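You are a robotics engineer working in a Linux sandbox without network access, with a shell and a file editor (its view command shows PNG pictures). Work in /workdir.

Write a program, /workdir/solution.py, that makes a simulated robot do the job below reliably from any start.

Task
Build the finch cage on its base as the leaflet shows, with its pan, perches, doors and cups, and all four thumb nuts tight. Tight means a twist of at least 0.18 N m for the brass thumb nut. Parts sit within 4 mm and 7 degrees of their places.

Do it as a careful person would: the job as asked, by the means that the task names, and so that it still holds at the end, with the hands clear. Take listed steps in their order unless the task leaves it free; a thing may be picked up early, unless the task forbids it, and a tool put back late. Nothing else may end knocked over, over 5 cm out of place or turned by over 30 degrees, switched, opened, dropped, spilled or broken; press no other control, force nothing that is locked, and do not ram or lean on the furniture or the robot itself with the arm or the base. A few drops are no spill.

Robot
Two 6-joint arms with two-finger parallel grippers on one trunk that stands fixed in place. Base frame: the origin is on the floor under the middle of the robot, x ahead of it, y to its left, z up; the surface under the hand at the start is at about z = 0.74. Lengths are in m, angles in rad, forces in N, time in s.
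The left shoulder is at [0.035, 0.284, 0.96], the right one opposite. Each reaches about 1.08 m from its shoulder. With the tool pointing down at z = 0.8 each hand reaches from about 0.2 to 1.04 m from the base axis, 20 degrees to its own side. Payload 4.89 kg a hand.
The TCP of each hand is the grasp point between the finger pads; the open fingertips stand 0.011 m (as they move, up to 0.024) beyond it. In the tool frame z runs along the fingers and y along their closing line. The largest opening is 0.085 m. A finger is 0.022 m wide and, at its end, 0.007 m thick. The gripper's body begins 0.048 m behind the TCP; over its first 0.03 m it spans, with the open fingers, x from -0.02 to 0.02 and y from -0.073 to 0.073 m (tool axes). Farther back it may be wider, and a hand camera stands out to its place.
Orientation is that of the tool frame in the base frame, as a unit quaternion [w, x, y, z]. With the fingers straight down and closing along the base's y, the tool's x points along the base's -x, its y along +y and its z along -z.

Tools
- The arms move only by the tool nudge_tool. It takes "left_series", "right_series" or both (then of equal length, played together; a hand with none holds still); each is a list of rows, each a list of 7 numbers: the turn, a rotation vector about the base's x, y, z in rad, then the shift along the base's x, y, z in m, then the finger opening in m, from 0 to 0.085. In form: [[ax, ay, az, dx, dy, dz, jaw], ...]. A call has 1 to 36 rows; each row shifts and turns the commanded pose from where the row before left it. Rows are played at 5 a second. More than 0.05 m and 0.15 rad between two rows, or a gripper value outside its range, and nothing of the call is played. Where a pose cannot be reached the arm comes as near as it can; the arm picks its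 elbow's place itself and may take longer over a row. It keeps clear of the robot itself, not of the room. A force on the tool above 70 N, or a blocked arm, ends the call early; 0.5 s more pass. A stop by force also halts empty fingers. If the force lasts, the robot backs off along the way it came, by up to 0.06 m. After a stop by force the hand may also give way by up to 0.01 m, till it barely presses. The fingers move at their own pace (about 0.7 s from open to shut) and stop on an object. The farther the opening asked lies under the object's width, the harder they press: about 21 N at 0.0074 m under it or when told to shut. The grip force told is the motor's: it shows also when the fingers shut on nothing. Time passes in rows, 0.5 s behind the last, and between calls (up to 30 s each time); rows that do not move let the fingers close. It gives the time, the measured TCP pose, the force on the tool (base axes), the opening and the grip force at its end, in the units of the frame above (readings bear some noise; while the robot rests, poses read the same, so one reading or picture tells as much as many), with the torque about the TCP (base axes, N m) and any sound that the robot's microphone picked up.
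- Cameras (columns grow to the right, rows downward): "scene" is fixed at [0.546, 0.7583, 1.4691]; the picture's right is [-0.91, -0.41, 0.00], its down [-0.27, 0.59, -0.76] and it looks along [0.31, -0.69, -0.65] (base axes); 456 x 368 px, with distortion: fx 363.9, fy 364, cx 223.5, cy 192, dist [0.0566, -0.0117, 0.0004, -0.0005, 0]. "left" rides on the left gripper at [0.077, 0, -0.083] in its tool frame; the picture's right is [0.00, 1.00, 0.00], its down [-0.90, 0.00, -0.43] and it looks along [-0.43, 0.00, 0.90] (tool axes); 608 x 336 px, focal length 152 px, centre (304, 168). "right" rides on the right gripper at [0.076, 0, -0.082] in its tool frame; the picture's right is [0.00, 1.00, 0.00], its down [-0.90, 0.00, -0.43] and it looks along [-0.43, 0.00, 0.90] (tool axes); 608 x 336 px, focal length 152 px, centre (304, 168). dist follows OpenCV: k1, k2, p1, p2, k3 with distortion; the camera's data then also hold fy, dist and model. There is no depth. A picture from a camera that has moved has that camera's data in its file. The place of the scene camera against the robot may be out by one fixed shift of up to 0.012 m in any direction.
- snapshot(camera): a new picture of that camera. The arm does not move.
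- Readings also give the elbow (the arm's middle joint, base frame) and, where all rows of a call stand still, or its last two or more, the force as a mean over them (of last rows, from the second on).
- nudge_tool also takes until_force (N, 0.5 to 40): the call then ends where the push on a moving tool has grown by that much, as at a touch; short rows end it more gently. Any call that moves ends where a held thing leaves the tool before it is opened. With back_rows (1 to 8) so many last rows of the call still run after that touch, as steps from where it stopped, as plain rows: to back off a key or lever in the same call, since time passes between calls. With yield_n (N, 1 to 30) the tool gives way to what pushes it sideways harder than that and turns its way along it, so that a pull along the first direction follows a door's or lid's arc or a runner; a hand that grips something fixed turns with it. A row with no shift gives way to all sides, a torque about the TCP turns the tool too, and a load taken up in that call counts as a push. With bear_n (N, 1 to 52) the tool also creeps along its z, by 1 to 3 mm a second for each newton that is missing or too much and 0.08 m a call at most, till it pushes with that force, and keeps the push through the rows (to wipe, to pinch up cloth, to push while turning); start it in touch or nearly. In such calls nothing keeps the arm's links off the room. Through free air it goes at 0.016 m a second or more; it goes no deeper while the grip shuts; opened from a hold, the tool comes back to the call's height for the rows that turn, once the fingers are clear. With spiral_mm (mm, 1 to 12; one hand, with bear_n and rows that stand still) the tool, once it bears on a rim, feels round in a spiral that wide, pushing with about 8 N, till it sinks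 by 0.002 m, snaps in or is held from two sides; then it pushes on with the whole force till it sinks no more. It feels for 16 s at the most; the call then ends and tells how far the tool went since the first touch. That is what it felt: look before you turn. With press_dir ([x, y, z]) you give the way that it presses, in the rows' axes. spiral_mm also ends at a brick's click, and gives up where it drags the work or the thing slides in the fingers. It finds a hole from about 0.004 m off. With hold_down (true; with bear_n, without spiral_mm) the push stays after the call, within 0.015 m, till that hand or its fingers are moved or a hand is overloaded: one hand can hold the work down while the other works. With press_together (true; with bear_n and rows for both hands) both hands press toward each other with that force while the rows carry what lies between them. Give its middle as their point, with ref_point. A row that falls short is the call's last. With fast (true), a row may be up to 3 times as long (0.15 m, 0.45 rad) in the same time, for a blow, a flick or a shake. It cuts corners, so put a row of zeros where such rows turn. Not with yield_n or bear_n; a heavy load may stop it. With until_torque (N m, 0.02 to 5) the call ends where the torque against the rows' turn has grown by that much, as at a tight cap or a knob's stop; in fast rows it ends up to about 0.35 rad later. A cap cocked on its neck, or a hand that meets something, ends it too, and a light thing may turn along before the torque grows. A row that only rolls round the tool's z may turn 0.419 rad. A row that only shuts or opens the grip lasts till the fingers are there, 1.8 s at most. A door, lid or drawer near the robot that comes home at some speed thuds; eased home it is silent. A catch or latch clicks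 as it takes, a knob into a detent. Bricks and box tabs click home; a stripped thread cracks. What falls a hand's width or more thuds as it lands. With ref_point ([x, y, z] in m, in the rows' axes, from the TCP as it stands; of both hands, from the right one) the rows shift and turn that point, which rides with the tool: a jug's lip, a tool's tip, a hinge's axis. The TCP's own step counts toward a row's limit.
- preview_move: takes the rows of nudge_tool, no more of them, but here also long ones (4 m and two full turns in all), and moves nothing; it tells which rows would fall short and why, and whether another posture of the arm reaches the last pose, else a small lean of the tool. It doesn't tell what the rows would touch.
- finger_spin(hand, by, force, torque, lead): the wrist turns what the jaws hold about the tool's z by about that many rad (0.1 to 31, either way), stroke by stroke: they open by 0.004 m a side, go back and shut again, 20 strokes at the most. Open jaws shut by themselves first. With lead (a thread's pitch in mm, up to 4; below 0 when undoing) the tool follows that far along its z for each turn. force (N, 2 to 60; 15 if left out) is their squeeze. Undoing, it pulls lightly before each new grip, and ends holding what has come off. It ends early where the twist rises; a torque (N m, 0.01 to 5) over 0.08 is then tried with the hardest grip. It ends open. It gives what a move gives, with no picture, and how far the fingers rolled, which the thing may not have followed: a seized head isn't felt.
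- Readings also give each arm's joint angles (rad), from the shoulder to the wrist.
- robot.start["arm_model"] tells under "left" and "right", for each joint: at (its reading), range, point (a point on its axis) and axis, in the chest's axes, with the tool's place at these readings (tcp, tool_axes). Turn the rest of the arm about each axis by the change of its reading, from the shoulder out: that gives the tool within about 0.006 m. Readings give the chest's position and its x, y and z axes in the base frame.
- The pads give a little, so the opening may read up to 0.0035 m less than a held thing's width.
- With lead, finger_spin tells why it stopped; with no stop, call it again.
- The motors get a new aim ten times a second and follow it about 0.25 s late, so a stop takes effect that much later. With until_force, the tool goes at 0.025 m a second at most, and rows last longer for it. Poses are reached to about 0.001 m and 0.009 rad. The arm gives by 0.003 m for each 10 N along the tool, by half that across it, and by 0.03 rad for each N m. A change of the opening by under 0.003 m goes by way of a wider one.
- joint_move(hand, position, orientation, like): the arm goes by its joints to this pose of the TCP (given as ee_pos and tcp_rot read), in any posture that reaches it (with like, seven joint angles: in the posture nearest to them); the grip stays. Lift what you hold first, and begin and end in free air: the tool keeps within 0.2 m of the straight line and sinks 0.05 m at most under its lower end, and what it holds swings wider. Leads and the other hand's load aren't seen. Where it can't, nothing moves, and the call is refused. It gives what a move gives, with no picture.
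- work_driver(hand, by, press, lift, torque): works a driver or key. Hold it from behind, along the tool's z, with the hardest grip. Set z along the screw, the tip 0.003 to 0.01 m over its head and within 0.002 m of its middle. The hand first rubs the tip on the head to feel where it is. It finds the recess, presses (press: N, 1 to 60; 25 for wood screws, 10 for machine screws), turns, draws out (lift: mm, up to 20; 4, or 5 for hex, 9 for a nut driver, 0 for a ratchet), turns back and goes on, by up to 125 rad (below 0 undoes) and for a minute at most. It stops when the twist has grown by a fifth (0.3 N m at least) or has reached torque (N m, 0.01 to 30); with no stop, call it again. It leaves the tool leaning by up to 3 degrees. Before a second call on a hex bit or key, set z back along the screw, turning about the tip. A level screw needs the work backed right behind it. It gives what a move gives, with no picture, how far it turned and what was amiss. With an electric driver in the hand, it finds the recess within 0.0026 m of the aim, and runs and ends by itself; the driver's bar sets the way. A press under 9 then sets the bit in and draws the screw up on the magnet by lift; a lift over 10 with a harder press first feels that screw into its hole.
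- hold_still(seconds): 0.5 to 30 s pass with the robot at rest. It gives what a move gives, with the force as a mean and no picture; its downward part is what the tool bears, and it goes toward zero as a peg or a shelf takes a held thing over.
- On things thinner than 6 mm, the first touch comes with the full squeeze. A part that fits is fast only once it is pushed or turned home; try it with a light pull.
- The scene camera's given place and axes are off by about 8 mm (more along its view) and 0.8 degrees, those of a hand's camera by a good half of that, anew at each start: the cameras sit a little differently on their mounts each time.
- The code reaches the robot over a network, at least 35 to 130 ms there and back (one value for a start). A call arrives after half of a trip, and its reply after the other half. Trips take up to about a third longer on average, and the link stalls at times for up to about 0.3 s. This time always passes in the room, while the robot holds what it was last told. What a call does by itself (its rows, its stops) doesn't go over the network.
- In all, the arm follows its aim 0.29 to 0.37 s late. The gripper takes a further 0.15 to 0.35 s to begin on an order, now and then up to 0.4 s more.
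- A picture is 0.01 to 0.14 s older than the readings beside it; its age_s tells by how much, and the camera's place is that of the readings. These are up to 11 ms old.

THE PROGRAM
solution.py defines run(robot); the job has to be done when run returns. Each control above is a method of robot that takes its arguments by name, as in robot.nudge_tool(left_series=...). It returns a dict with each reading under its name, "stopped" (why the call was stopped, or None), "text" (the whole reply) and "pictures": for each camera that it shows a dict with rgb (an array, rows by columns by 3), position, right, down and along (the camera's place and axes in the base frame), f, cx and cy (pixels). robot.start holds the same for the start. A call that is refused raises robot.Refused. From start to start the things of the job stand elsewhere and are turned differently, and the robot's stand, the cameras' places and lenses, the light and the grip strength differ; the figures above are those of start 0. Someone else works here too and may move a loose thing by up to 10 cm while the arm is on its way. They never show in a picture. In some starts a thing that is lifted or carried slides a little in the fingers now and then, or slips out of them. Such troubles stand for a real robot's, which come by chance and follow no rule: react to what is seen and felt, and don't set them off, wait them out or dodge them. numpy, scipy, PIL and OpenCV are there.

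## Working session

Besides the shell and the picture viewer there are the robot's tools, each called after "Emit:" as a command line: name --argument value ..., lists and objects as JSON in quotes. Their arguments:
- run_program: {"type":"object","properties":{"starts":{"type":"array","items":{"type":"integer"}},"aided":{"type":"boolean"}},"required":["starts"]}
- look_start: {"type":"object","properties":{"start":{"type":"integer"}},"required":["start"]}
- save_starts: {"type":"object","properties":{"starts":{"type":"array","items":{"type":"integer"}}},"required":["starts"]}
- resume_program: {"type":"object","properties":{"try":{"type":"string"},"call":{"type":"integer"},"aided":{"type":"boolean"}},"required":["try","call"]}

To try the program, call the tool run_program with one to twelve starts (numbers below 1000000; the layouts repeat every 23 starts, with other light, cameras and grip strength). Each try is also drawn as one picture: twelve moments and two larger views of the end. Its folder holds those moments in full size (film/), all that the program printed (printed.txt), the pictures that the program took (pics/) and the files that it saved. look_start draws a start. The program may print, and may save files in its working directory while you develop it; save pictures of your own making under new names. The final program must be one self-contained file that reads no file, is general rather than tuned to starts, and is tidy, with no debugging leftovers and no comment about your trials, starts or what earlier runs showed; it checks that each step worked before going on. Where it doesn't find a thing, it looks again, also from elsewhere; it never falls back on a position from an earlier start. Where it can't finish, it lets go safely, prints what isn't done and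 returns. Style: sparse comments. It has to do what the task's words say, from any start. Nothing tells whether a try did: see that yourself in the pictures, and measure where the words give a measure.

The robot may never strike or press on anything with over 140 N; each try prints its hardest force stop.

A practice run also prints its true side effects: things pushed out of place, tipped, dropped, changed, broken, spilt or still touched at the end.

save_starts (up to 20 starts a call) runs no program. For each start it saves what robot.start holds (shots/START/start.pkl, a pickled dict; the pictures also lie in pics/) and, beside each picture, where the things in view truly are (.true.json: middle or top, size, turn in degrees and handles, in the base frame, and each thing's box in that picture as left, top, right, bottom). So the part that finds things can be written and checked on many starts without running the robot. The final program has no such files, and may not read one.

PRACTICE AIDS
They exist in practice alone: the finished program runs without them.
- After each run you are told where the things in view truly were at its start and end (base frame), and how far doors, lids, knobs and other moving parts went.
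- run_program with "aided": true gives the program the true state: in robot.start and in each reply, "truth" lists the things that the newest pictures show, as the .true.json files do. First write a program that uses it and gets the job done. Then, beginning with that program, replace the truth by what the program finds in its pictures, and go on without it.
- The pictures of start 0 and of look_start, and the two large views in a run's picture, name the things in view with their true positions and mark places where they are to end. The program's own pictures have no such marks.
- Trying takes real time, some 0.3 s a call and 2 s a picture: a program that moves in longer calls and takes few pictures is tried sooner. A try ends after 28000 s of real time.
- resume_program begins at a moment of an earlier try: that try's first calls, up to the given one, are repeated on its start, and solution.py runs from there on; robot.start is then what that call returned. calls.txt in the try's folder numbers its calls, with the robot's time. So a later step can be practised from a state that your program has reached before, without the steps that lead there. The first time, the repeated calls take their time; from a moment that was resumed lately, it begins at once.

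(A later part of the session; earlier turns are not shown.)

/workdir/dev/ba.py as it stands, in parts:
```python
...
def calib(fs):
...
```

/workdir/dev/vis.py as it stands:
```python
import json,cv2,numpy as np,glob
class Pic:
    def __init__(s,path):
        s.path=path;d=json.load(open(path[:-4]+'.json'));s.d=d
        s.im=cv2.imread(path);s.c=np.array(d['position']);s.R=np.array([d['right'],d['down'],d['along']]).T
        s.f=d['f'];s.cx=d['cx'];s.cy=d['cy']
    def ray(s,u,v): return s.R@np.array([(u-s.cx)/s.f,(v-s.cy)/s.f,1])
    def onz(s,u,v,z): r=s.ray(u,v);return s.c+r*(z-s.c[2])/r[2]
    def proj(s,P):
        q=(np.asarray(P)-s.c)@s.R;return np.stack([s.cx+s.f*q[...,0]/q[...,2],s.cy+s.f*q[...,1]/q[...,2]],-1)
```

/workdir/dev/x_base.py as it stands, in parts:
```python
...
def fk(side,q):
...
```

View /tmp/a.png

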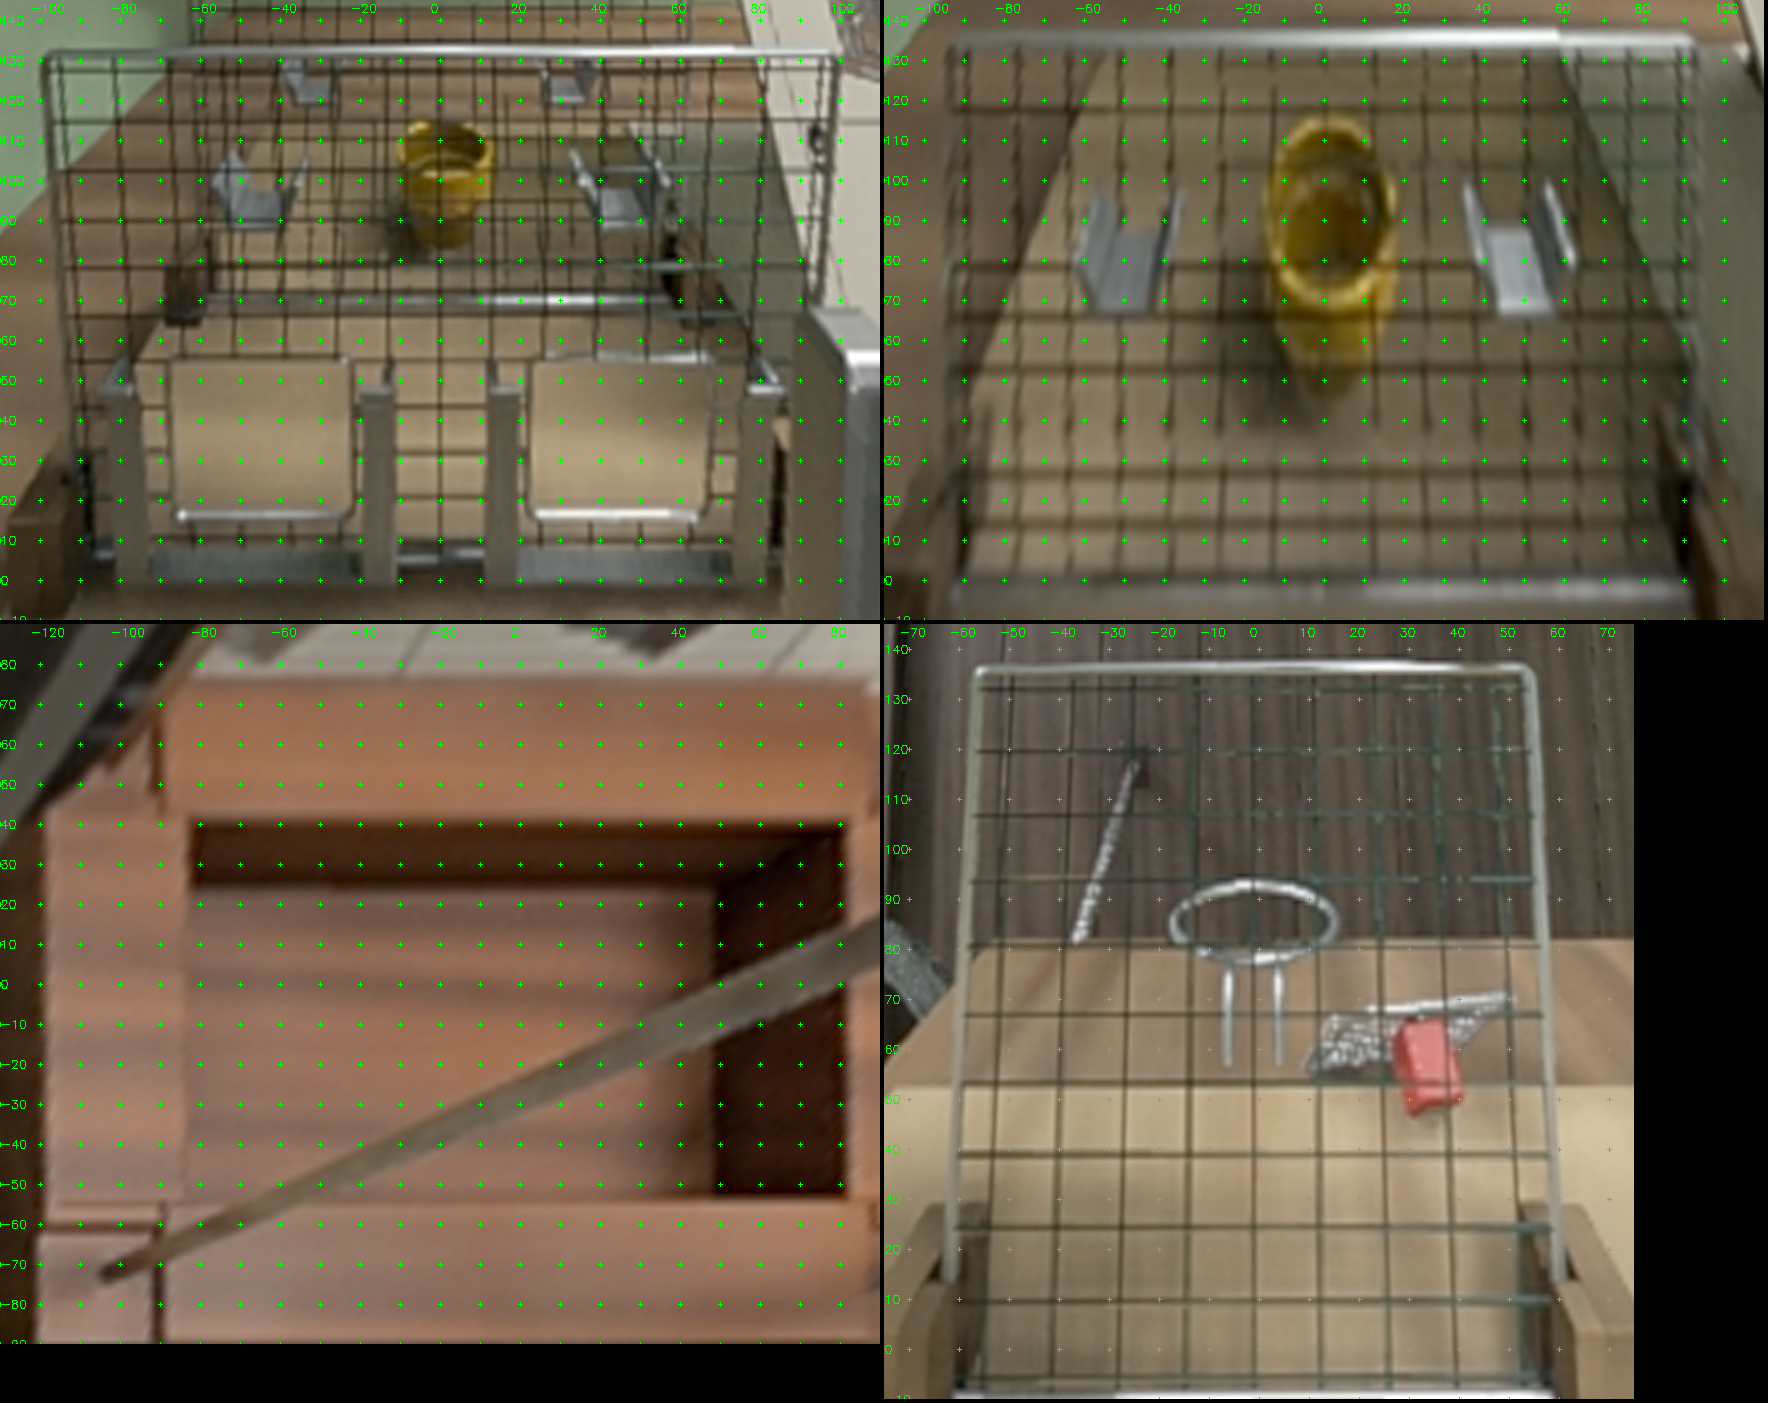

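```bash
mkdir -p /workdir/src; cd /workdir/src; cat > 10_geom.py <<'E'
"""Builds the finch cage in the leaflet's order: pan, posts, back and front, ends,
perches, doors, roof, thumb nuts, cups.

Poses are 4x4 matrices in metres; the parts' shapes are written in millimetres.
"""
import itertools

import cv2
import numpy as np
from scipy.spatial.transform import Rotation

MM = 0.001
DEG = np.pi / 180
X, Y, Z = np.eye(3)
SIDES = {"left": 1, "right": -1}


# ---------------------------------------------------------------- poses

def unit(v):
    v = np.asarray(v, float)
    return v / (np.linalg.norm(v, axis=-1, keepdims=True) + 1e-12)


def norm(v):
    return np.linalg.norm(v, axis=-1)


def pose(R=None, p=(0, 0, 0)):
    R, p = np.eye(3) if R is None else np.asarray(R), np.asarray(p, float)
    T = np.zeros(np.broadcast_shapes(R.shape[:-2], p.shape[:-1]) + (4, 4))
    T[..., :3, :3], T[..., :3, 3], T[..., 3, 3] = R, p, 1
    return T


def shift(p):
    return pose(None, p)


def mm(x, y, z):
    return shift(np.array([x, y, z]) * MM)


def turn(v):
    return pose(Rotation.from_rotvec(v).as_matrix())


def rot(axis, degrees):
    return turn(np.multiply.outer(np.asarray(degrees) * DEG, axis))


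def twist(x):
    x = np.asarray(x, float)
    return pose(Rotation.from_rotvec(x[..., 3:]).as_matrix(), x[..., :3])


def rotvec(T):
    return Rotation.from_matrix(T[..., :3, :3]).as_rotvec()


def inv(T):
    R = np.swapaxes(T[..., :3, :3], -1, -2)
    return pose(R, -(R @ T[..., :3, 3:])[..., 0])


def at(T):
    return T[..., :3, 3]


def carry(T, points):
    return points @ np.swapaxes(T[..., :3, :3], -1, -2) + T[..., None, :3, 3]


def spot(T, x, y, z):
    return at(T @ mm(x, y, z))


def about(point, T):
    return shift(point) @ T @ shift(-np.asarray(point))


def apart(A, B):
    """Distance and angle between two poses."""
    cos = ((A[..., :3, :3] * B[..., :3, :3]).sum((-1, -2)) - 1) / 2
    return norm(at(A) - at(B)), np.arccos(np.clip(cos, -1, 1))


def between(A, B, step, swing):
    """Poses after A up to B, at most step and swing apart."""
    dist, angle = apart(A, B)
    n = int(max(1, np.ceil(dist / step - 1e-6), np.ceil(angle / swing - 1e-6)))
    t = np.arange(1, n + 1)[:, None] / n
    return pose((turn(t * rotvec(B @ inv(A))) @ A)[:, :3, :3], at(A) + t * (at(B) - at(A)))


def tool_axes(along, closing):
    """Tool orientation with the fingers along one direction, closing near the other."""
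    z = unit(along)
    x = unit(np.cross(closing, z))
    return np.stack(np.broadcast_arrays(x, np.cross(z, x), z), -1)


DOWN = pose(np.diag([-1.0, 1, -1]))


def leaning(lean, heading=0, roll=0):
    """Tool orientation: fingers down, tipped forward by lean, then headed about the vertical."""
    return rot(Z, heading) @ rot(Y, -np.asarray(lean)) @ rot(Z, roll) @ DOWN


def grid(*axes):
    return np.array(list(itertools.product(*axes)), float)


# ---------------------------------------------------------------- the robot's body

SHOULDER = np.array([0.06, 0.42, 0.96])
UPPER_ARM, FOREARM, WRIST_SIDE, WRIST_OUT, WRIST_TO_TCP = 0.425, 0.392, 0.134, 0.1, 0.242
JOINT_LOW = np.array([-2.9, -1.6, 0.0, -1.1, 0.25, -2.98])
JOINT_HIGH = np.array([2.9, 1.9, 2.78, 4.68, 2.89, 2.98])
CAMERA = pose(np.array([[0, 1, 0], [-0.9025, 0, -0.4307], [-0.4307, 0, 0.9025]]).T, (0.077, 0, -0.083))


def solve_arm(side, T):
    """Elbow-up joint angles, spare reach, and the elbow and wrist points for tool poses T."""
    flip = np.array([1.0, side, 1])
    R = T[..., :3, :3] * flip * flip[:, None]
    wrist = at(T) * flip - SHOULDER - WRIST_TO_TCP * R[..., 2]
    span = np.maximum(np.hypot(wrist[..., 0], wrist[..., 1]), WRIST_SIDE)
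    pan = np.arctan2(wrist[..., 1], wrist[..., 0]) + np.arcsin(WRIST_SIDE / span)
    out = np.stack([np.cos(pan), np.sin(pan), 0 * pan], -1)
    across = np.cross(Z, out)
    B = np.stack([out, across, np.broadcast_to(Z, out.shape)], -2) @ R @ DOWN[:3, :3]
    pitch = np.arctan2(B[..., 0, 2], B[..., 2, 2])
    inner = wrist + WRIST_SIDE * across - WRIST_OUT * (
        np.cos(pitch)[..., None] * out - np.sin(pitch)[..., None] * Z)
    dist = norm(inner)
    bend = np.arccos(np.clip((dist**2 - UPPER_ARM**2 - FOREARM**2) / (2 * UPPER_ARM * FOREARM), -1, 1))
    lift = np.arctan2((inner * out).sum(-1), inner[..., 2]) - np.arctan2(
        FOREARM * np.sin(bend), UPPER_ARM + FOREARM * np.cos(bend))
    elbow = UPPER_ARM * (np.sin(lift)[..., None] * out + np.cos(lift)[..., None] * Z)
    q = np.stack([-pan, lift, bend, lift + bend - pitch, np.arccos(np.clip(B[..., 1, 2], -1, 1)),
                  np.arctan2(B[..., 1, 0], B[..., 1, 1])], -1)
    points = np.stack([elbow, inner, inner - WRIST_SIDE * across, wrist], -2)
    return q, UPPER_ARM + FOREARM - dist, (points + SHOULDER) * flip


def fingertip(jaw):
    """How far the fingertips stand beyond the TCP."""
    return np.sqrt(0.057**2 - (jaw / 2 - 0.0054) ** 2) - 0.0325


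def hand_balls(jaw):
    """The gripper and its camera as balls (x, y, z, radius) in the tool frame; pads first."""
    h, tip = jaw / 2 / MM, fingertip(jaw) / MM
    pads = [(x, s * (h + 3.8), tip - z, 3.8) for s in (1, -1) for x in (-7.8, 0, 7.8)
            for z in (3.2, 10, 17, 24, 31)]
    crank = np.array([55 + h / 6, -63 - h * 0.56])
    knuckle = np.array([h + 25.5, tip - 51])
    links = [(x, h + 8, tip - 42, 8) for x in (-11, 0, 11)]
    links += [(x, h + 17, tip - 46, 7.5) for x in (-6, 6)]
    links += [(x, *(knuckle + t * (crank - knuckle)), 8) for x in (-6, 6) for t in (0, 0.33, 0.66, 1)]
    links += [(x, (h + 21) / 2, (tip - 122) / 2, 10) for x in (-10, 10)]
    links += [(x, -y, z, r) for x, y, z, r in links]
    body = [(0, 20, -88, 31), (0, -20, -88, 31), (0, 0, -112, 43), (0, 0, -145, 43), (0, 0, -180, 44),
            (0, 0, -215, 46), (0, 0, -255, 50), (62, 0, -120, 14)]
    body += [(82 + 9 * a, 11 * b, -94 + 4.5 * a, 17) for a in (1, -1) for b in (1, -1)]
    return np.array(pads + links + body) * MM


PAD_BALLS = 30
ARM_MIX = np.array([[1 - t, t, 0, 0] for t in np.linspace(0, 1, 8)]
                   + [[0, 1.2, -0.2, 0], [0, 0.5, 0.5, 0], [0, 0, 1.15, -0.15], [0, 0, 0.55, 0.45]])
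ARM_RADII = np.array([0.07, 0.055] + [0.048] * 5 + [0.05] * 5)


def moved_balls(T, balls):
    centres = carry(T, balls[:, :3])
    return np.concatenate([centres, np.broadcast_to(balls[:, 3:], centres.shape[:-1] + (1,))], -1)


def arm_balls(side, T):
    centres = ARM_MIX @ solve_arm(side, T)[2]
    return np.concatenate([centres, np.broadcast_to(ARM_RADII[:, None], centres.shape[:-1] + (1,))], -1)
E
cat > 20_shape.py <<'E'


# ---------------------------------------------------------------- shapes

EDGE, WIRE, FLANK = 0, 1, 2


class Shape:
    """Marks that a camera can see (edges, wires, flanks of round bars) and solid boxes."""

    def __init__(self, spacing=6):
        self.spacing = spacing
        self.marks = np.zeros((0, 16))  # point, direction, two face normals, kind, radius, weight, group
        self.boxes = np.zeros((0, 7))  # middle, half sizes, opaque
        self.group = 0

    def add(self, points, along, n1, n2, kind, radius, weight):
        rest = [np.broadcast_to(v, points.shape) for v in (along, n1, n2)]
        tail = np.broadcast_to([kind, radius * MM, weight, self.group], (len(points), 4))
        self.marks = np.vstack([self.marks, np.hstack([points * MM, *rest, tail])])

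    def line(self, a, b, n1=0, n2=0, kind=EDGE, radius=0, weight=1, count=None):
        a, b = np.array(a, float), np.array(b, float)
        n = count or max(2, int(round(norm(b - a) / self.spacing)))
        self.add(a + (np.arange(n)[:, None] + 0.5) / n * (b - a), unit(b - a), n1, n2, kind, radius, weight)

    def wire(self, *path, radius, weight=1, count=None):
        for a, b in zip(path, path[1:]):
            self.line(a, b, kind=WIRE, radius=radius, weight=weight, count=count)

    def bar(self, a, b, radius, weight=1):
        for s in (1, -1):
            self.line(a, b, kind=FLANK, radius=s * radius, weight=weight)

    def circle(self, middle, radius, face=Z, wall=1, wire=0, weight=1, count=24):
        """A round rim between a flat face and a wall facing out (1) or in (-1), or a wire ring."""
        u = unit(np.cross(face, X if abs(face[0]) < 0.9 else Y))
        angle = (np.arange(count)[:, None] + 0.5) * 2 * np.pi / count
        out = np.cos(angle) * u + np.sin(angle) * np.cross(face, u)
        normals = (0, 0) if wire else (face, out if wall > 0 else face)
        self.add(middle + radius * out, np.cross(face, out), *normals, WIRE if wire else EDGE, wire, weight)

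    def outline(self, xs, ys, zs, weight=1):
        """The twelve edges of a box."""
        spans = np.sort(np.array([xs, ys, zs], float))
        for k, i, j in itertools.product(range(3), (0, 1), (0, 1)):
            u, v = (k + 1) % 3, (k + 2) % 3
            ends = np.zeros((2, 3))
            ends[:, k], ends[:, u], ends[:, v] = spans[k], spans[u, i], spans[v, j]
            self.line(*ends, np.eye(3)[u] * (2 * i - 1), np.eye(3)[v] * (2 * j - 1), weight=weight)

    def rim(self, hx, hy, z, trim=0, weight=1):
        """A level rectangle of edges, seen from above."""
        for s in (1, -1):
            self.line((s * hx, trim - hy, z), (s * hx, hy - trim, z), Z, Z, weight=weight)
            self.line((trim - hx, s * hy, z), (hx - trim, s * hy, z), Z, Z, weight=weight)

    def solid(self, xs, ys, zs, opaque=True):
        spans = np.array([xs, ys, zs], float) * MM
        self.boxes = np.vstack([self.boxes, [*spans.mean(1), *np.ptp(spans, axis=1) / 2, opaque]])

    def block(self, xs, ys, zs, weight=1):
        self.outline(xs, ys, zs, weight)
        self.solid(xs, ys, zs)

    def balls(self, step=0.016):
        """Small balls over the boxes' surfaces, for a part that moves."""
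        points = []
        for box in self.boxes:
            half = np.maximum(box[3:6] - 0.0015, 0)
            cells = grid(*(np.linspace(-h, h, int(np.ceil(2 * h / step)) + 1) for h in half))
            points.append(box[:3] + cells[(abs(cells) >= half - 1e-9).any(1)])
        points = np.vstack(points)
        return np.c_[points, np.full(len(points), 0.0015)]


def both(v):
    return -v, v


class Solids:
    """Boxes at poses, for clearance and sight lines."""

    def __init__(self, placed):
        placed = [(boxes, T) for boxes, T in placed if len(boxes)]
        self.frames = np.concatenate([T @ shift(b[:, :3]) for b, T in placed] + [np.zeros((0, 4, 4))])
        boxes = np.vstack([b for b, _ in placed] + [np.zeros((0, 7))])
        self.half, self.opaque = boxes[:, 3:6], boxes[:, 6] > 0
        self.back = inv(self.frames)
        self.extent = (abs(self.frames[:, :3, :3]) @ self.half[:, :, None])[..., 0]

    def gaps(self, balls, limit=0.03):
        """Each ball's distance to the nearest box, counted up to limit."""
        flat = balls.reshape(-1, 4)
        gaps = np.full(len(flat), limit)
        low = np.ascontiguousarray((flat[:, :3] - flat[:, 3:] - limit).T)
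        high = np.ascontiguousarray((flat[:, :3] + flat[:, 3:] + limit).T)
        starts, ends = at(self.frames) - self.extent, at(self.frames) + self.extent
        for k in np.flatnonzero((starts < high.max(1)).all(1) & (ends > low.min(1)).all(1)):
            near = np.flatnonzero((low[2] < ends[k, 2]) & (low[1] < ends[k, 1]) & (high[1] > starts[k, 1]))
            near = near[(low[0, near] < ends[k, 0]) & (high[0, near] > starts[k, 0])]
            if len(near):
                over = abs(carry(self.back[k], flat[near, :3])) - self.half[k]
                dist = norm(np.maximum(over, 0)) + np.minimum(over.max(1), 0)
                gaps[near] = np.minimum(gaps[near], dist - flat[near, 3])
        return gaps.reshape(balls.shape[:-1])

    def hide(self, eye, points):
        back, half = self.back[self.opaque], self.half[self.opaque, None] - 0.0004
        start = carry(back, eye[None])
        way = carry(back, points) - start + 1e-12
        a, b = (-half - start) / way, (half - start) / way
        enter, leave = np.minimum(a, b).max(-1), np.maximum(a, b).min(-1)
        return ((enter < leave) & (leave > 0) & (enter < 1 - 0.002 / norm(points - eye))).any(0)
E
cat > 30_vision.py <<'E'


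# ---------------------------------------------------------------- seeing

TONES = np.array([[0.33, 0.34, 0.33], [1.1, -1.1, 0], [0.55, 0.55, -1.1]], np.float32)
CONTRAST = 0.035
BINS = 12


class View:
    """One picture of a hand camera, with the robot's balls that may hide things in it."""

    def __init__(self, picture, hand, mount, tool, balls):
        self.hand, self.mount, self.tool, self.balls = hand, mount, tool, balls
        axes = Rotation.from_matrix(np.array([picture[k] for k in ("right", "down", "along")]).T)
        self.given = pose(axes.as_matrix(), picture["position"])
        self.f, self.centre = picture["f"], np.array([picture["cx"], picture["cy"]]) - 0.5
        self.rgb = np.asarray(picture["rgb"])
        self.size = np.array(self.rgb.shape[1::-1])
        self.tones = cv2.GaussianBlur(np.log(self.rgb.astype(np.float32) + 40) @ TONES.T, (0, 0), 0.5)
        self.maps = {}

    @property
    def T(self):
        return self.given @ self.mount

    def pixels(self, local):
        return self.centre + self.f * local[..., :2] / np.maximum(local[..., 2:], 1e-3)

    def project(self, points):
        return self.pixels(carry(inv(self.T), points))

    def rays(self, uv):
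        uv = np.asarray(uv, float)
        return unit(np.concatenate([(uv - self.centre) / self.f, np.ones_like(uv[..., :1])], -1)) @ self.T[:3, :3].T

    def on_level(self, uv, z):
        rays = self.rays(uv)
        return at(self.T) + rays * (z - self.T[2, 3]) / np.minimum(rays[..., 2:], -1e-3)

    def inside(self, uv, border=3):
        return ((uv > border) & (uv < self.size - 1 - border)).all(-1)

    def sees(self, points, solids=None):
        eye = at(self.T)
        to_ball = self.balls[:, :3] - eye
        ahead = (to_ball @ self.T[:3, 2] > 0) & (norm(to_ball) > self.balls[:, 3] + 0.01)
        to_ball, radius = to_ball[ahead], self.balls[ahead, 3] + 0.002
        depth = unit(points - eye) @ to_ball.T
        behind = (depth > 0) & (depth < norm(points - eye)[:, None] + 0.002) & (
            (to_ball**2).sum(1) - depth**2 < radius**2)
        seen = self.inside(self.project(points)) & ~behind.any(1)
        return seen & ~solids.hide(eye, points) if solids else seen

    def sample(self, image, uv):
        uv = uv.astype(np.float32)
        return cv2.remap(image, uv[..., 0], uv[..., 1], cv2.INTER_CUBIC, borderMode=cv2.BORDER_REPLICATE)

    def line_maps(self, blur):
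        """How much of an edge (0) or a wire (1) lies near each pixel, for each direction."""
        if not self.maps:
            cells = np.stack(np.meshgrid(*map(np.arange, self.size)), -1)
            sharp = np.zeros((2, BINS) + self.rgb.shape[:2], np.uint8)
            for k in range(BINS):
                n = np.array([np.cos(k * np.pi / BINS), np.sin(k * np.pi / BINS)])
                taps = cells[:9, :9] - 4
                u, v = taps @ n, taps @ [-n[1], n[0]]
                kernel = u * np.exp(-u**2 / (2 * 0.6**2) - v**2 / (2 * 1.8**2))
                slope = cv2.filter2D(self.tones, -1, (kernel / (kernel * u).sum()).astype(np.float32))
                a, b = (cv2.warpAffine(slope, np.c_[np.eye(2), s * n], tuple(map(int, self.size))) for s in both(1.1))
                for kind, product in ((EDGE, slope * slope), (WIRE, -a * b)):
                    strength = np.sqrt(np.maximum(product @ np.ones(3, np.float32), 0))
                    sharp[kind, k] = 255 * strength**2 / (strength**2 + CONTRAST**2)
            self.maps[0] = sharp
        if blur not in self.maps:
            disc = cv2.getStructuringElement(cv2.MORPH_ELLIPSE, (2 * blur - 1,) * 2)
            wide = np.array([[cv2.GaussianBlur(cv2.dilate(m, disc), (0, 0), 0.7 * blur) for m in maps]
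                             for maps in self.maps[0]])
            clutter = (0.35 * wide.mean(1, keepdims=True, dtype=np.float32)).astype(np.int8)
            self.maps[blur] = (wide // 2).astype(np.int8) - clutter
        return self.maps[blur]


def trace(view, marks, T):
    """Where marks fall in the picture if T takes them to the camera's frame: pixels, normals,
    half widths and whether they face the camera."""
    R = np.swapaxes(T[..., :3, :3], -1, -2)
    points, along = carry(T, marks[:, :3]), marks[:, 3:6] @ R
    side = np.cross(along, unit(points))
    facing = (((marks[:, 6:9] @ R) * points).sum(-1) <= 0) | (((marks[:, 9:12] @ R) * points).sum(-1) <= 0)
    facing &= (norm(side) > 0.25) & (points[..., 2] > 0.015)
    side = unit(side)
    uv, flank = view.pixels(points), view.pixels(points + side * marks[:, 13:14])
    normal = unit(side[..., :2])
    width = abs(((flank - uv) * normal).sum(-1))
    return np.where(marks[:, 12:13] == FLANK, flank, uv), normal, width, facing


def shown(view, shape, T, placed=()):
    """The marks of a shape at T that this view can show."""
    points = carry(T, shape.marks[:, :3])
    points = points + unit(at(view.T) - points) * abs(shape.marks[:, 13:14]) * 2
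    seen = trace(view, shape.marks, inv(view.T) @ T)[3]
    seen[seen] = view.sees(points[seen], Solids([(shape.boxes, T), *placed]))
    return shape.marks[seen]


def profiles(view, marks, T, offsets):
    """How much each mark looks like itself at these pixel offsets across it."""
    uv, normal, width, _ = trace(view, marks, T)
    wire = marks[:, 12:13] == WIRE

    def slope(extra):
        a, b = (view.sample(view.tones, uv[:, None] + normal[:, None] * (offsets + extra + s)[..., None])
                for s in both(0.5))
        return b - a

    half = np.hypot(width, 0.8)[:, None] * wire
    a, b = slope(-half), slope(half)
    opposed = np.maximum(-(a * b).sum(-1), np.clip(width[:, None] - 1, 0, 0.5) * norm(a) * norm(b))
    return uv, normal, np.where(wire, np.sqrt(opposed), norm(a))


def peaks(view, marks, T, reach, keep=4):
    """The best few places across each mark: their offsets and strengths (0 to 1)."""
    offsets = np.arange(-reach - 0.5, reach + 0.75, 0.5)
    uv, normal, curve = profiles(view, marks, T, offsets)
    before, mid, after = curve[:, :-2], curve[:, 1:-1], curve[:, 2:]
    where = offsets[1:-1] + np.clip(0.25 * (after - before) / (2 * mid - before - after + 1e-9), -0.3, 0.3)
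    strength = np.where((mid > before) & (mid >= after), mid, 0)
    best = np.argsort(-strength, 1)[:, :keep]
    strength = np.take_along_axis(strength, best, 1)
    strength = strength**2 / (strength**2 + CONTRAST**2) * np.sqrt(strength / (strength[:, :1] + 1e-9))
    return uv, normal, np.take_along_axis(where, best, 1), strength


def align(sights, slack, reaches):
    """Fits parameters, each expected within its slack of zero, so that marks lie on what the
    pictures show. A sight is (view, function from parameters to marks and their camera-frame pose)."""
    x = np.zeros(len(slack))
    information = np.eye(len(x))
    for reach in reaches if sights else ():
        rows = []
        for view, model in sights:
            marks, T = model(x * slack)
            uv, normal, where, strength = peaks(view, marks, T, reach)
            moves = [((trace(view, *model((x + step) * slack))[0] - uv) * normal).sum(1) / 0.01
                     for step in 0.01 * np.eye(len(x))]
            rows.append((np.array(moves).T, where, strength, marks[:, 14]))
        J, where, strength, weight = (np.concatenate(column) for column in zip(*rows))
        dx = np.zeros(len(x))
        for sigma in np.geomspace(0.55 * reach, max(0.2 * reach, 0.35), 10):
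            odds = strength * np.exp(-0.5 * ((where - (J @ dx)[:, None]) / sigma) ** 2)
            total = odds.sum(1) + 1e-9
            w = weight * total / (total + 0.25) / (2 * sigma) ** 2
            information = (J.T * w) @ J + np.eye(len(x))
            dx = np.linalg.solve(information, (J.T * w) @ ((odds * where).sum(1) / total) - x)
        x = x + dx
    return x * slack, np.sqrt(np.diag(np.linalg.inv(information))) * slack


def agreement(views, shape, T, placed=(), frame=lambda view: np.eye(4)):
    """The share of the visible marks that the pictures show within a pixel or so."""
    found = total = 0
    for view in views:
        marks = shown(view, shape, frame(view) @ T, placed)
        if len(marks):
            _, _, where, strength = peaks(view, marks, inv(view.T) @ frame(view) @ T, 2)
            found += marks[:, 14] @ (strength * np.exp(-0.5 * (where / 0.7) ** 2)).max(1)
            total += marks[:, 14].sum()
    return found / max(total, 0.25 * shape.marks[:, 14].sum())


def refine(views, shape, T, slack, reaches=(4, 2, 1.5), placed=(), frame=lambda view: np.eye(4), pivot=None):
    """Improves the pose T. Slack is in mm and degrees along the axes of pivot (T itself if left
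    out); frame gives, for each view, the pose of whatever T is measured from."""
    pivot = T if pivot is None else pivot
    rest = inv(pivot) @ T
    sights = []
    for view in views:
        marks, lead = shown(view, shape, frame(view) @ T, placed), inv(view.T) @ frame(view) @ pivot
        if len(marks):
            sights.append((view, lambda x, marks=marks, lead=lead: (marks, lead @ twist(x) @ rest)))
    x, _ = align(sights, np.array(slack) * np.repeat([MM, DEG], 3), reaches)
    T = pivot @ twist(x) @ rest
    return T, agreement(views, shape, T, placed, frame)


def likeness(views, marks, poses, blur):
    """A quick score for many poses at once."""
    scores = np.zeros(len(poses))
    for i in range(0, len(poses), 1500):
        found = total = 0
        for view in views:
            uv, normal, width, facing = trace(view, marks, inv(view.T) @ poses[i:i + 1500])
            weight = marks[:, 14] * facing
            u, v = np.moveaxis(np.clip(uv + 0.5, 0, view.size - 1).astype(int), -1, 0)
            direction = np.rint(np.arctan2(normal[..., 1], normal[..., 0]) * BINS / np.pi).astype(int) % BINS
            inside = view.inside(uv)
            value = view.line_maps(blur)[(marks[:, 12] == WIRE).astype(int), direction, v, u]
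            found = found + (weight * inside * value).sum(1)
            total = total + (weight * (0.4 + 0.6 * inside)).sum(1)
        scores[i:i + 1500] = found / np.maximum(total, 1) / 127
    return scores
E
cat > ../dev/build.py <<'E'
import glob,sys
src=''.join(open(f).read() for f in sorted(glob.glob('/workdir/src/[0-9]*.py')))
open('/workdir/dev/sol.py','w').write(src)
E
cat > ../dev/off.py <<'E'
# offline helpers
import build,json,glob,os,sys,time,pickle
from sol import *
np.set_printoptions(precision=2,suppress=True,linewidth=200)
def loadpic(f):
    d=json.load(open(f[:-4]+'.json'));d['rgb']=cv2.imread(f)[...,::-1].copy();return d
def load(f,jaw=0.085,mount=None):
    d=loadpic(f);h='left' if 'left' in os.path.basename(f) else 'right'
    v=View(d,h,np.eye(4) if mount is None else mount[h],None,None);v.tool=v.given@inv(CAMERA);v.balls=moved_balls(v.tool,hand_balls(jaw));v.name=os.path.basename(f)[:3];return v
def views(run,ids=None,mount=None):
    fs=[f for f in sorted(glob.glob(f'/workdir/runs/{run}/pics/*.png')) if 'scene' not in f and (ids is None or int(os.path.basename(f).split('_')[0]) in ids)]
    return [load(f,mount=mount) for f in fs]
def draw(v,items,s=3,placed=(),crop=None,gain=1,pad=15):
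    im=cv2.resize(v.rgb[...,::-1],None,fx=s,fy=s,interpolation=cv2.INTER_CUBIC);U=[]
    if gain!=1: im=(255*(im/255.)**(1/gain)).astype(np.uint8)
    for k,(sh,T) in enumerate(items):
        m=shown(v,sh,T,placed)
        if not len(m):continue
        uv=trace(v,m,inv(v.T)@T)[0];U.append(uv)
        for u in uv: cv2.circle(im,tuple(((u+.5)*s*4-2).round().astype(int).tolist()),4,[(0,255,0),(255,0,255),(255,255,0)][k%3],-1,cv2.LINE_AA,2)
    if crop=='auto':
        if not U: return im[:10,:10]
        U=np.vstack(U);crop=[*np.maximum(U.min(0)-pad,0),*(U.max(0)+pad)]
    if crop is not None: x0,y0,x1,y1=[int(c*s) for c in crop];im=im[y0:y1,x0:x1]
    im=im[::-1,::-1].copy();cv2.putText(im,str(getattr(v,'name','')),(3,14),0,0.5,(0,255,255),1);return im
def save(rows,f='/tmp/a.png'):
    def pad(i,h,w): return cv2.copyMakeBorder(i,0,h-i.shape[0],0,w-i.shape[1],0)
    rows=[np.hstack([pad(i,max(j.shape[0] for j in r),i.shape[1]+4) for i in r]) for r in rows]
    cv2.imwrite(f,np.vstack([pad(r,r.shape[0]+4,max(j.shape[1] for j in rows)) for r in rows]))
def flow(ims,f='/tmp/a.png',W=1850):
    rows=[[]]
    for i in ims:
        if rows[-1] and sum(j.shape[1] for j in rows[-1])+i.shape[1]>W: rows.append([])
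        rows[-1].append(i)
    save(rows,f)
def rect(v,T,r1,r2,s=5,g=10,gain=1,ax=(X,Y)):
    a,b=np.meshgrid(np.arange(r1[0],r1[1],1/s),np.arange(r2[1],r2[0],-1/s))
    uv=v.project(carry(T,(a[...,None]*ax[0]+b[...,None]*ax[1])*MM)).astype(np.float32);im=cv2.remap(v.rgb[...,::-1],uv[...,0],uv[...,1],cv2.INTER_CUBIC)
    im=(255*(im/255.)**(1/gain)).astype(np.uint8)
    for x in range(int(np.ceil(r1[0]/g))*g,r1[1],g):
        U=int((x-r1[0])*s)
        if x%(2*g)==0 or s*g>45:cv2.putText(im,str(x),(U-10,12),0,0.4,(0,255,0),1)
        for y in range(int(np.ceil(r2[0]/g))*g,r2[1],g):
            V=int((r2[1]-y)*s);cv2.drawMarker(im,(U,V),(0,255,0),cv2.MARKER_CROSS,4);cv2.putText(im,str(y),(0,V+4),0,0.4,(0,255,0),1)
    return im
E
cd ../dev; python3 - <<'E'
from off import *
M={'left':twist(np.array([-0.2953,0.0506,-10.7764,0.1766,0.6091,-5.0066])/1000),'right':twist(np.array([-2.3421,0.2105,7.8387,5.0275,4.0394,-0.7855])/1000)}
V={int(v.name):v for v in views('005_start2',mount=M)}
O=mm(860,-50,752)
A=(-Y,X)
save([[rect(V[50],O,(-470,0),(-300,280),1.6,20,ax=A),rect(V[96],O,(0,470),(-300,280),1.6,20,ax=A)]])
import x_base
d=pickle.load(open('../shots/1/start.pkl','rb'))
for h,s in SIDES.items():
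    q=[.2,.5,0,1.2,2.5,1.1,.7];p,R=x_base.fk(h,q);print(solve_arm(s,pose(R,p))[:2])
    print(solve_arm(s,shift(d[h+'_ee_pos'])@DOWN)[2],np.array(d['arm_model'][h]['point'])[3:])
E
```

```text
(array([0.2, 0.5, 1.2, 2.5, 1.1, 0.7]), np.float64(0.14244340208428186))
[[0.1484 0.4245 1.3757]
 [0.5232 0.4435 1.2625]
 [0.53   0.3097 1.2625]
 [0.6299 0.3148 1.2625]] [[0.1488 0.4175 0.4157]
 [0.5236 0.4367 0.3025]
 [0.5301 0.3099 0.3025]
 [0.63   0.3149 0.2025]]
(array([0.2, 0.5, 1.2, 2.5, 1.1, 0.7]), np.float64(0.14244340208428186))
[[ 0.1135 -0.4043  1.3813]
 [ 0.4846 -0.2958  1.317 ]
 [ 0.447  -0.1672  1.317 ]
 [ 0.543  -0.1391  1.317 ]] [[ 0.1113 -0.3977  0.4214]
 [ 0.4824 -0.2893  0.3568]
 [ 0.4468 -0.1674  0.3568]
 [ 0.5428 -0.1392  0.2569]]
```

View /tmp/a.png

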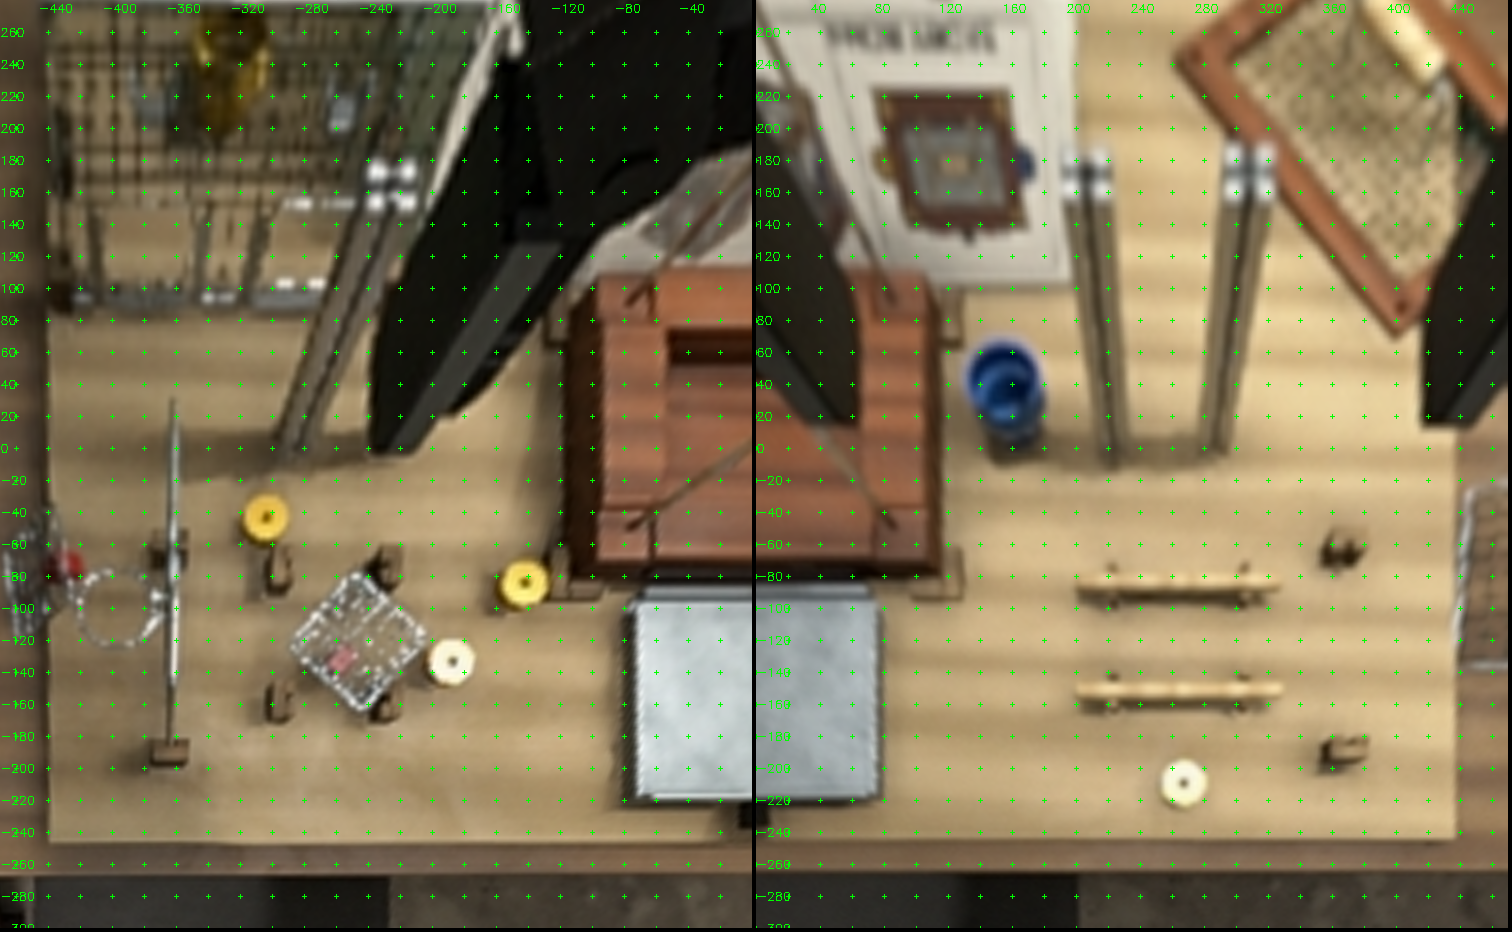

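```bash
cd /workdir/dev; cat > fitfix.py <<'E'
from off import *
import ba
G=dict(hx=80,hy=116,top=32,ix=48,iy=82,rx=64,ry=100,rr=2.4,bx=-245,by=440,lx0=101,lz0=8,lx1=250,lz1=260,ly=205,rec=28.5,cx=52,cy=88,sy=82,sz=21,fl=6)
def fixture(g):
    s=Shape(12);globals().update(g)
    L=lambda a,b,n1=Z,n2=Z,c=12,**k:s.line(a,b,n1,n2,count=c,**k)
    for a in both(1):
        L((a*hx,-85,top),(a*hx,85,top));L((-50,a*hy,top),(50,a*hy,top))
        L((a*ix,-78,top),(a*ix,78,top));L((-45,a*iy,top),(45,a*iy,top))
        L((-240,a*by,0),(200,a*by,0),c=20)
        L((lx0,a*ly,lz0),(lx1,a*ly,lz1),-X,-X,c=24)
        L((-60,a*hy,0),(60,a*hy,0),a*Y,a*Y)
        L((-hx,a*sy,8),(-hx,a*sy,18),-X,-X,3)
        for b in both(1):
            s.wire((a*rx,b*ry,45),(a*rx,b*ry,175),radius=rr,count=14)
            L((a*hx,b*92,rec),(a*hx,b*113,rec),c=3);L((a*56,b*hy,rec),(a*77,b*hy,rec),c=3)
            L((a*cx,b*92,top),(a*cx,b*113,top),c=3);L((a*56,b*cy,top),(a*77,b*cy,top),c=3)
    L((bx,-430,0),(bx,430,0),c=40)
    L((lx0,-200,lz0),(lx0,200,lz0),c=20);L((lx1,-200,lz1),(lx1,200,lz1),-X,-X,c=20)
    L((-hx,-78,sz),(-hx,78,sz),-X,-X)
    s.solid(both(79),both(115),(0,27))
    return s
runs={'005_start2':(860,-50),'006_start0':(910,0),'006_start3':(910,-50),'006_start9':(860,100),'006_start13':(910,0)}
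out={}
for run,o in runs.items():
    M={h:twist(ba.calib(sorted(glob.glob(f'../runs/{run}/pics/*{h}.png')))[:6]) for h in SIDES}
    V=views(run,mount=M);O=mm(*o,752);keys=list(G)
    g0=np.array([G[k] for k in keys],float);cache={}
    def shp(x):
        k=x.tobytes()
        if k not in cache: cache[k]=fixture(dict(zip(keys,g0+x))).marks
        return cache[k]
    s0=fixture(G);s0.marks[:,15]=np.arange(len(s0.marks));S=[]
    for v in V:
        idx=shown(v,s0,O)[:,15].astype(int)
        k=0 if v.hand=='left' else 6
        if len(idx):S.append((v,lambda x,v=v,idx=idx,k=k:(shp(x[14:])[idx],inv(v.T@twist(x[k:k+6]))@O@mm(x[12],x[13],0))))
    x,e=align(S,np.r_[[.003]*12,[3]*(2+len(keys))],(5,4,3,2,1.5,1.5))
    for h,k in (('left',0),('right',6)): M[h]=M[h]@twist(x[k:k+6]);print(h,at(M[h])*1000,rotvec(M[h])*1000,e[k:k+6]*1000)
    print(run,x[12:14],' '.join(f'{k}={a:.1f}' for k,a in zip(keys,g0+x[14:])))
    out[run]=M
pickle.dump(out,open('mounts.pkl','wb'))
E
time python3 fitfix.py | cut -c1-260
```

```text
2430 808 0.16656429043341464 [ -0.2953   0.0506 -10.7764   0.1766   0.6091  -5.0066   0.5242] [0.3079 0.3306 0.3314 0.6714 0.5806 0.3587 1.4336]
4091 2348 0.1708644979330866 [-2.3421  0.2105  7.8387  5.0275  4.0394 -0.7855 -2.049 ] [0.6929 0.4349 0.3118 0.3524 0.2849 0.1565 0.7674]
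left [ -0.0025   1.0897 -10.7374] [ 0.5921  0.7419 -3.6192] [0.1468 0.1065 0.0871 0.2763 0.1988 0.2011]
right [-2.3724  0.7721  5.8264] [ 5.6599  3.3335 -1.3359] [0.1767 0.1087 0.0715 0.3414 0.2197 0.1879]
005_start2 [-0.5524  0.7087] hx=83.2 hy=117.9 top=32.9 ix=47.1 iy=82.0 rx=65.0 ry=100.0 rr=2.4 bx=-245.1 by=439.1 lx0=99.6 lz0=4.4 lx1=250.4 lz1=265.2 ly=201.3 rec=28.5 cx=54.0 cy=88.5 sy=83.0 sz=22.5 fl=6.0
529 255 0.15335480684761754 [-1.3959 -2.1806 -1.0466 -5.9609 -3.1416  5.7881 -1.6188] [0.3297 0.5927 0.9323 0.8877 0.8871 0.5833 2.5862]
641 366 0.1483644418275516 [ -0.9104   1.7407 -11.469   -3.7834  -4.0882   0.4603  -0.5921] [0.2607 0.5342 0.7397 0.6866 0.6277 0.4732 1.8989]
left [-1.0272 -1.6572 -2.6368] [-6.8449 -3.0193  5.2031] [0.1581 0.2115 0.1445 0.5225 0.3521 0.3087]
right [ -0.8131   2.8363 -13.0072] [-2.7047 -4.892   0.5783] [0.1479 0.2145 0.1365 0.5452 0.3065 0.2989]
006_start0 [-0.4825 -0.2441] hx=83.4 hy=117.8 top=32.9 ix=47.3 iy=82.2 rx=65.0 ry=99.8 rr=2.4 bx=-244.5 by=439.4 lx0=99.8 lz0=6.1 lx1=248.6 lz1=266.0 ly=201.1 rec=28.6 cx=52.6 cy=90.8 sy=82.8 sz=30.8 fl=6.0
224 83 0.19926450337243645 [ -2.2782  10.4295  17.8861  12.8921   8.6077   3.9527 -66.0732] [0.3007 0.4547 0.7964 1.712  1.5797 0.9072 2.2522]
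436 279 0.1151953725965225 [ 3.429   3.7198  2.97    6.4714  6.9189 -5.2694 -0.5788] [0.2478 0.6674 0.5064 0.8986 0.6827 0.6249 1.7481]
left [-4.4182 11.4248 12.4449] [16.8919  6.1324  6.7875] [0.1855 0.2498 0.1719 0.6153 0.4063 0.3875]
right [3.6434 3.5156 2.1829] [ 5.1986  5.4714 -5.1551] [0.1674 0.2218 0.154  0.5393 0.3443 0.3124]
006_start3 [-0.1231 -0.0782] hx=83.3 hy=118.1 top=31.8 ix=47.9 iy=82.9 rx=64.7 ry=100.5 rr=2.4 bx=-245.4 by=439.6 lx0=97.2 lz0=15.8 lx1=247.1 lz1=265.0 ly=204.2 rec=27.8 cx=52.9 cy=89.0 sy=82.9 sz=22.4 fl=6.0
472 216 0.18443920677386352 [ 1.9518  0.941   7.4219 -1.188  -1.4034 -2.8679 -3.9293] [0.4314 0.6981 0.8721 1.1302 1.1027 0.669  2.8405]
316 208 0.1143033766636572 [-1.3193 -0.0953  4.0428  1.2684 -6.4484 -1.5821  1.1036] [0.3024 0.513  0.9576 0.8675 0.8085 0.525  2.4864]
left [1.7469 1.0039 5.6388] [-1.5936 -0.6204 -2.7312] [0.1566 0.2086 0.1446 0.5103 0.3558 0.3145]
right [-1.6389  1.5842  2.2274] [ 1.4389 -7.5347 -2.0533] [0.1404 0.1968 0.1339 0.516  0.2965 0.2961]
006_start9 [-0.0831 -0.1213] hx=83.1 hy=117.8 top=33.5 ix=48.2 iy=82.8 rx=65.0 ry=99.9 rr=2.4 bx=-244.5 by=439.5 lx0=99.1 lz0=6.7 lx1=249.5 lz1=265.8 ly=200.4 rec=29.5 cx=53.0 cy=90.9 sy=82.8 sz=22.9 fl=6.0
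358 183 0.2031177776809501 [ 0.8997  3.6106 -1.4752 -3.7314 -6.0097  8.1851 -6.464 ] [0.3774 1.141  0.8797 1.3808 0.9493 0.7828 2.9713]
391 234 0.12651188696544097 [ 0.7213 -0.294   1.5362  3.4166 -2.5075 -0.7741 -2.7394] [0.1615 0.7618 0.7913 0.8084 0.7132 0.4714 2.054 ]
left [ 1.3058  1.9049 -3.458 ] [-5.3027 -5.5482  6.8688] [0.1464 0.2053 0.1357 0.5144 0.3054 0.296 ]
right [ 0.439   1.6512 -0.611 ] [ 4.4012 -1.7146 -2.0854] [0.1499 0.2025 0.1442 0.5018 0.3233 0.309 ]
006_start13 [-0.4651 -0.8984] hx=82.8 hy=117.6 top=33.7 ix=48.0 iy=82.6 rx=64.9 ry=99.9 rr=2.4 bx=-244.8 by=439.1 lx0=99.7 lz0=6.2 lx1=249.7 lz1=265.5 ly=209.8 rec=29.5 cx=53.0 cy=91.0 sy=83.0 sz=22.9 fl=6.0
real	0m17.889s
user	0m26.277s
sys	0m0.660s
```

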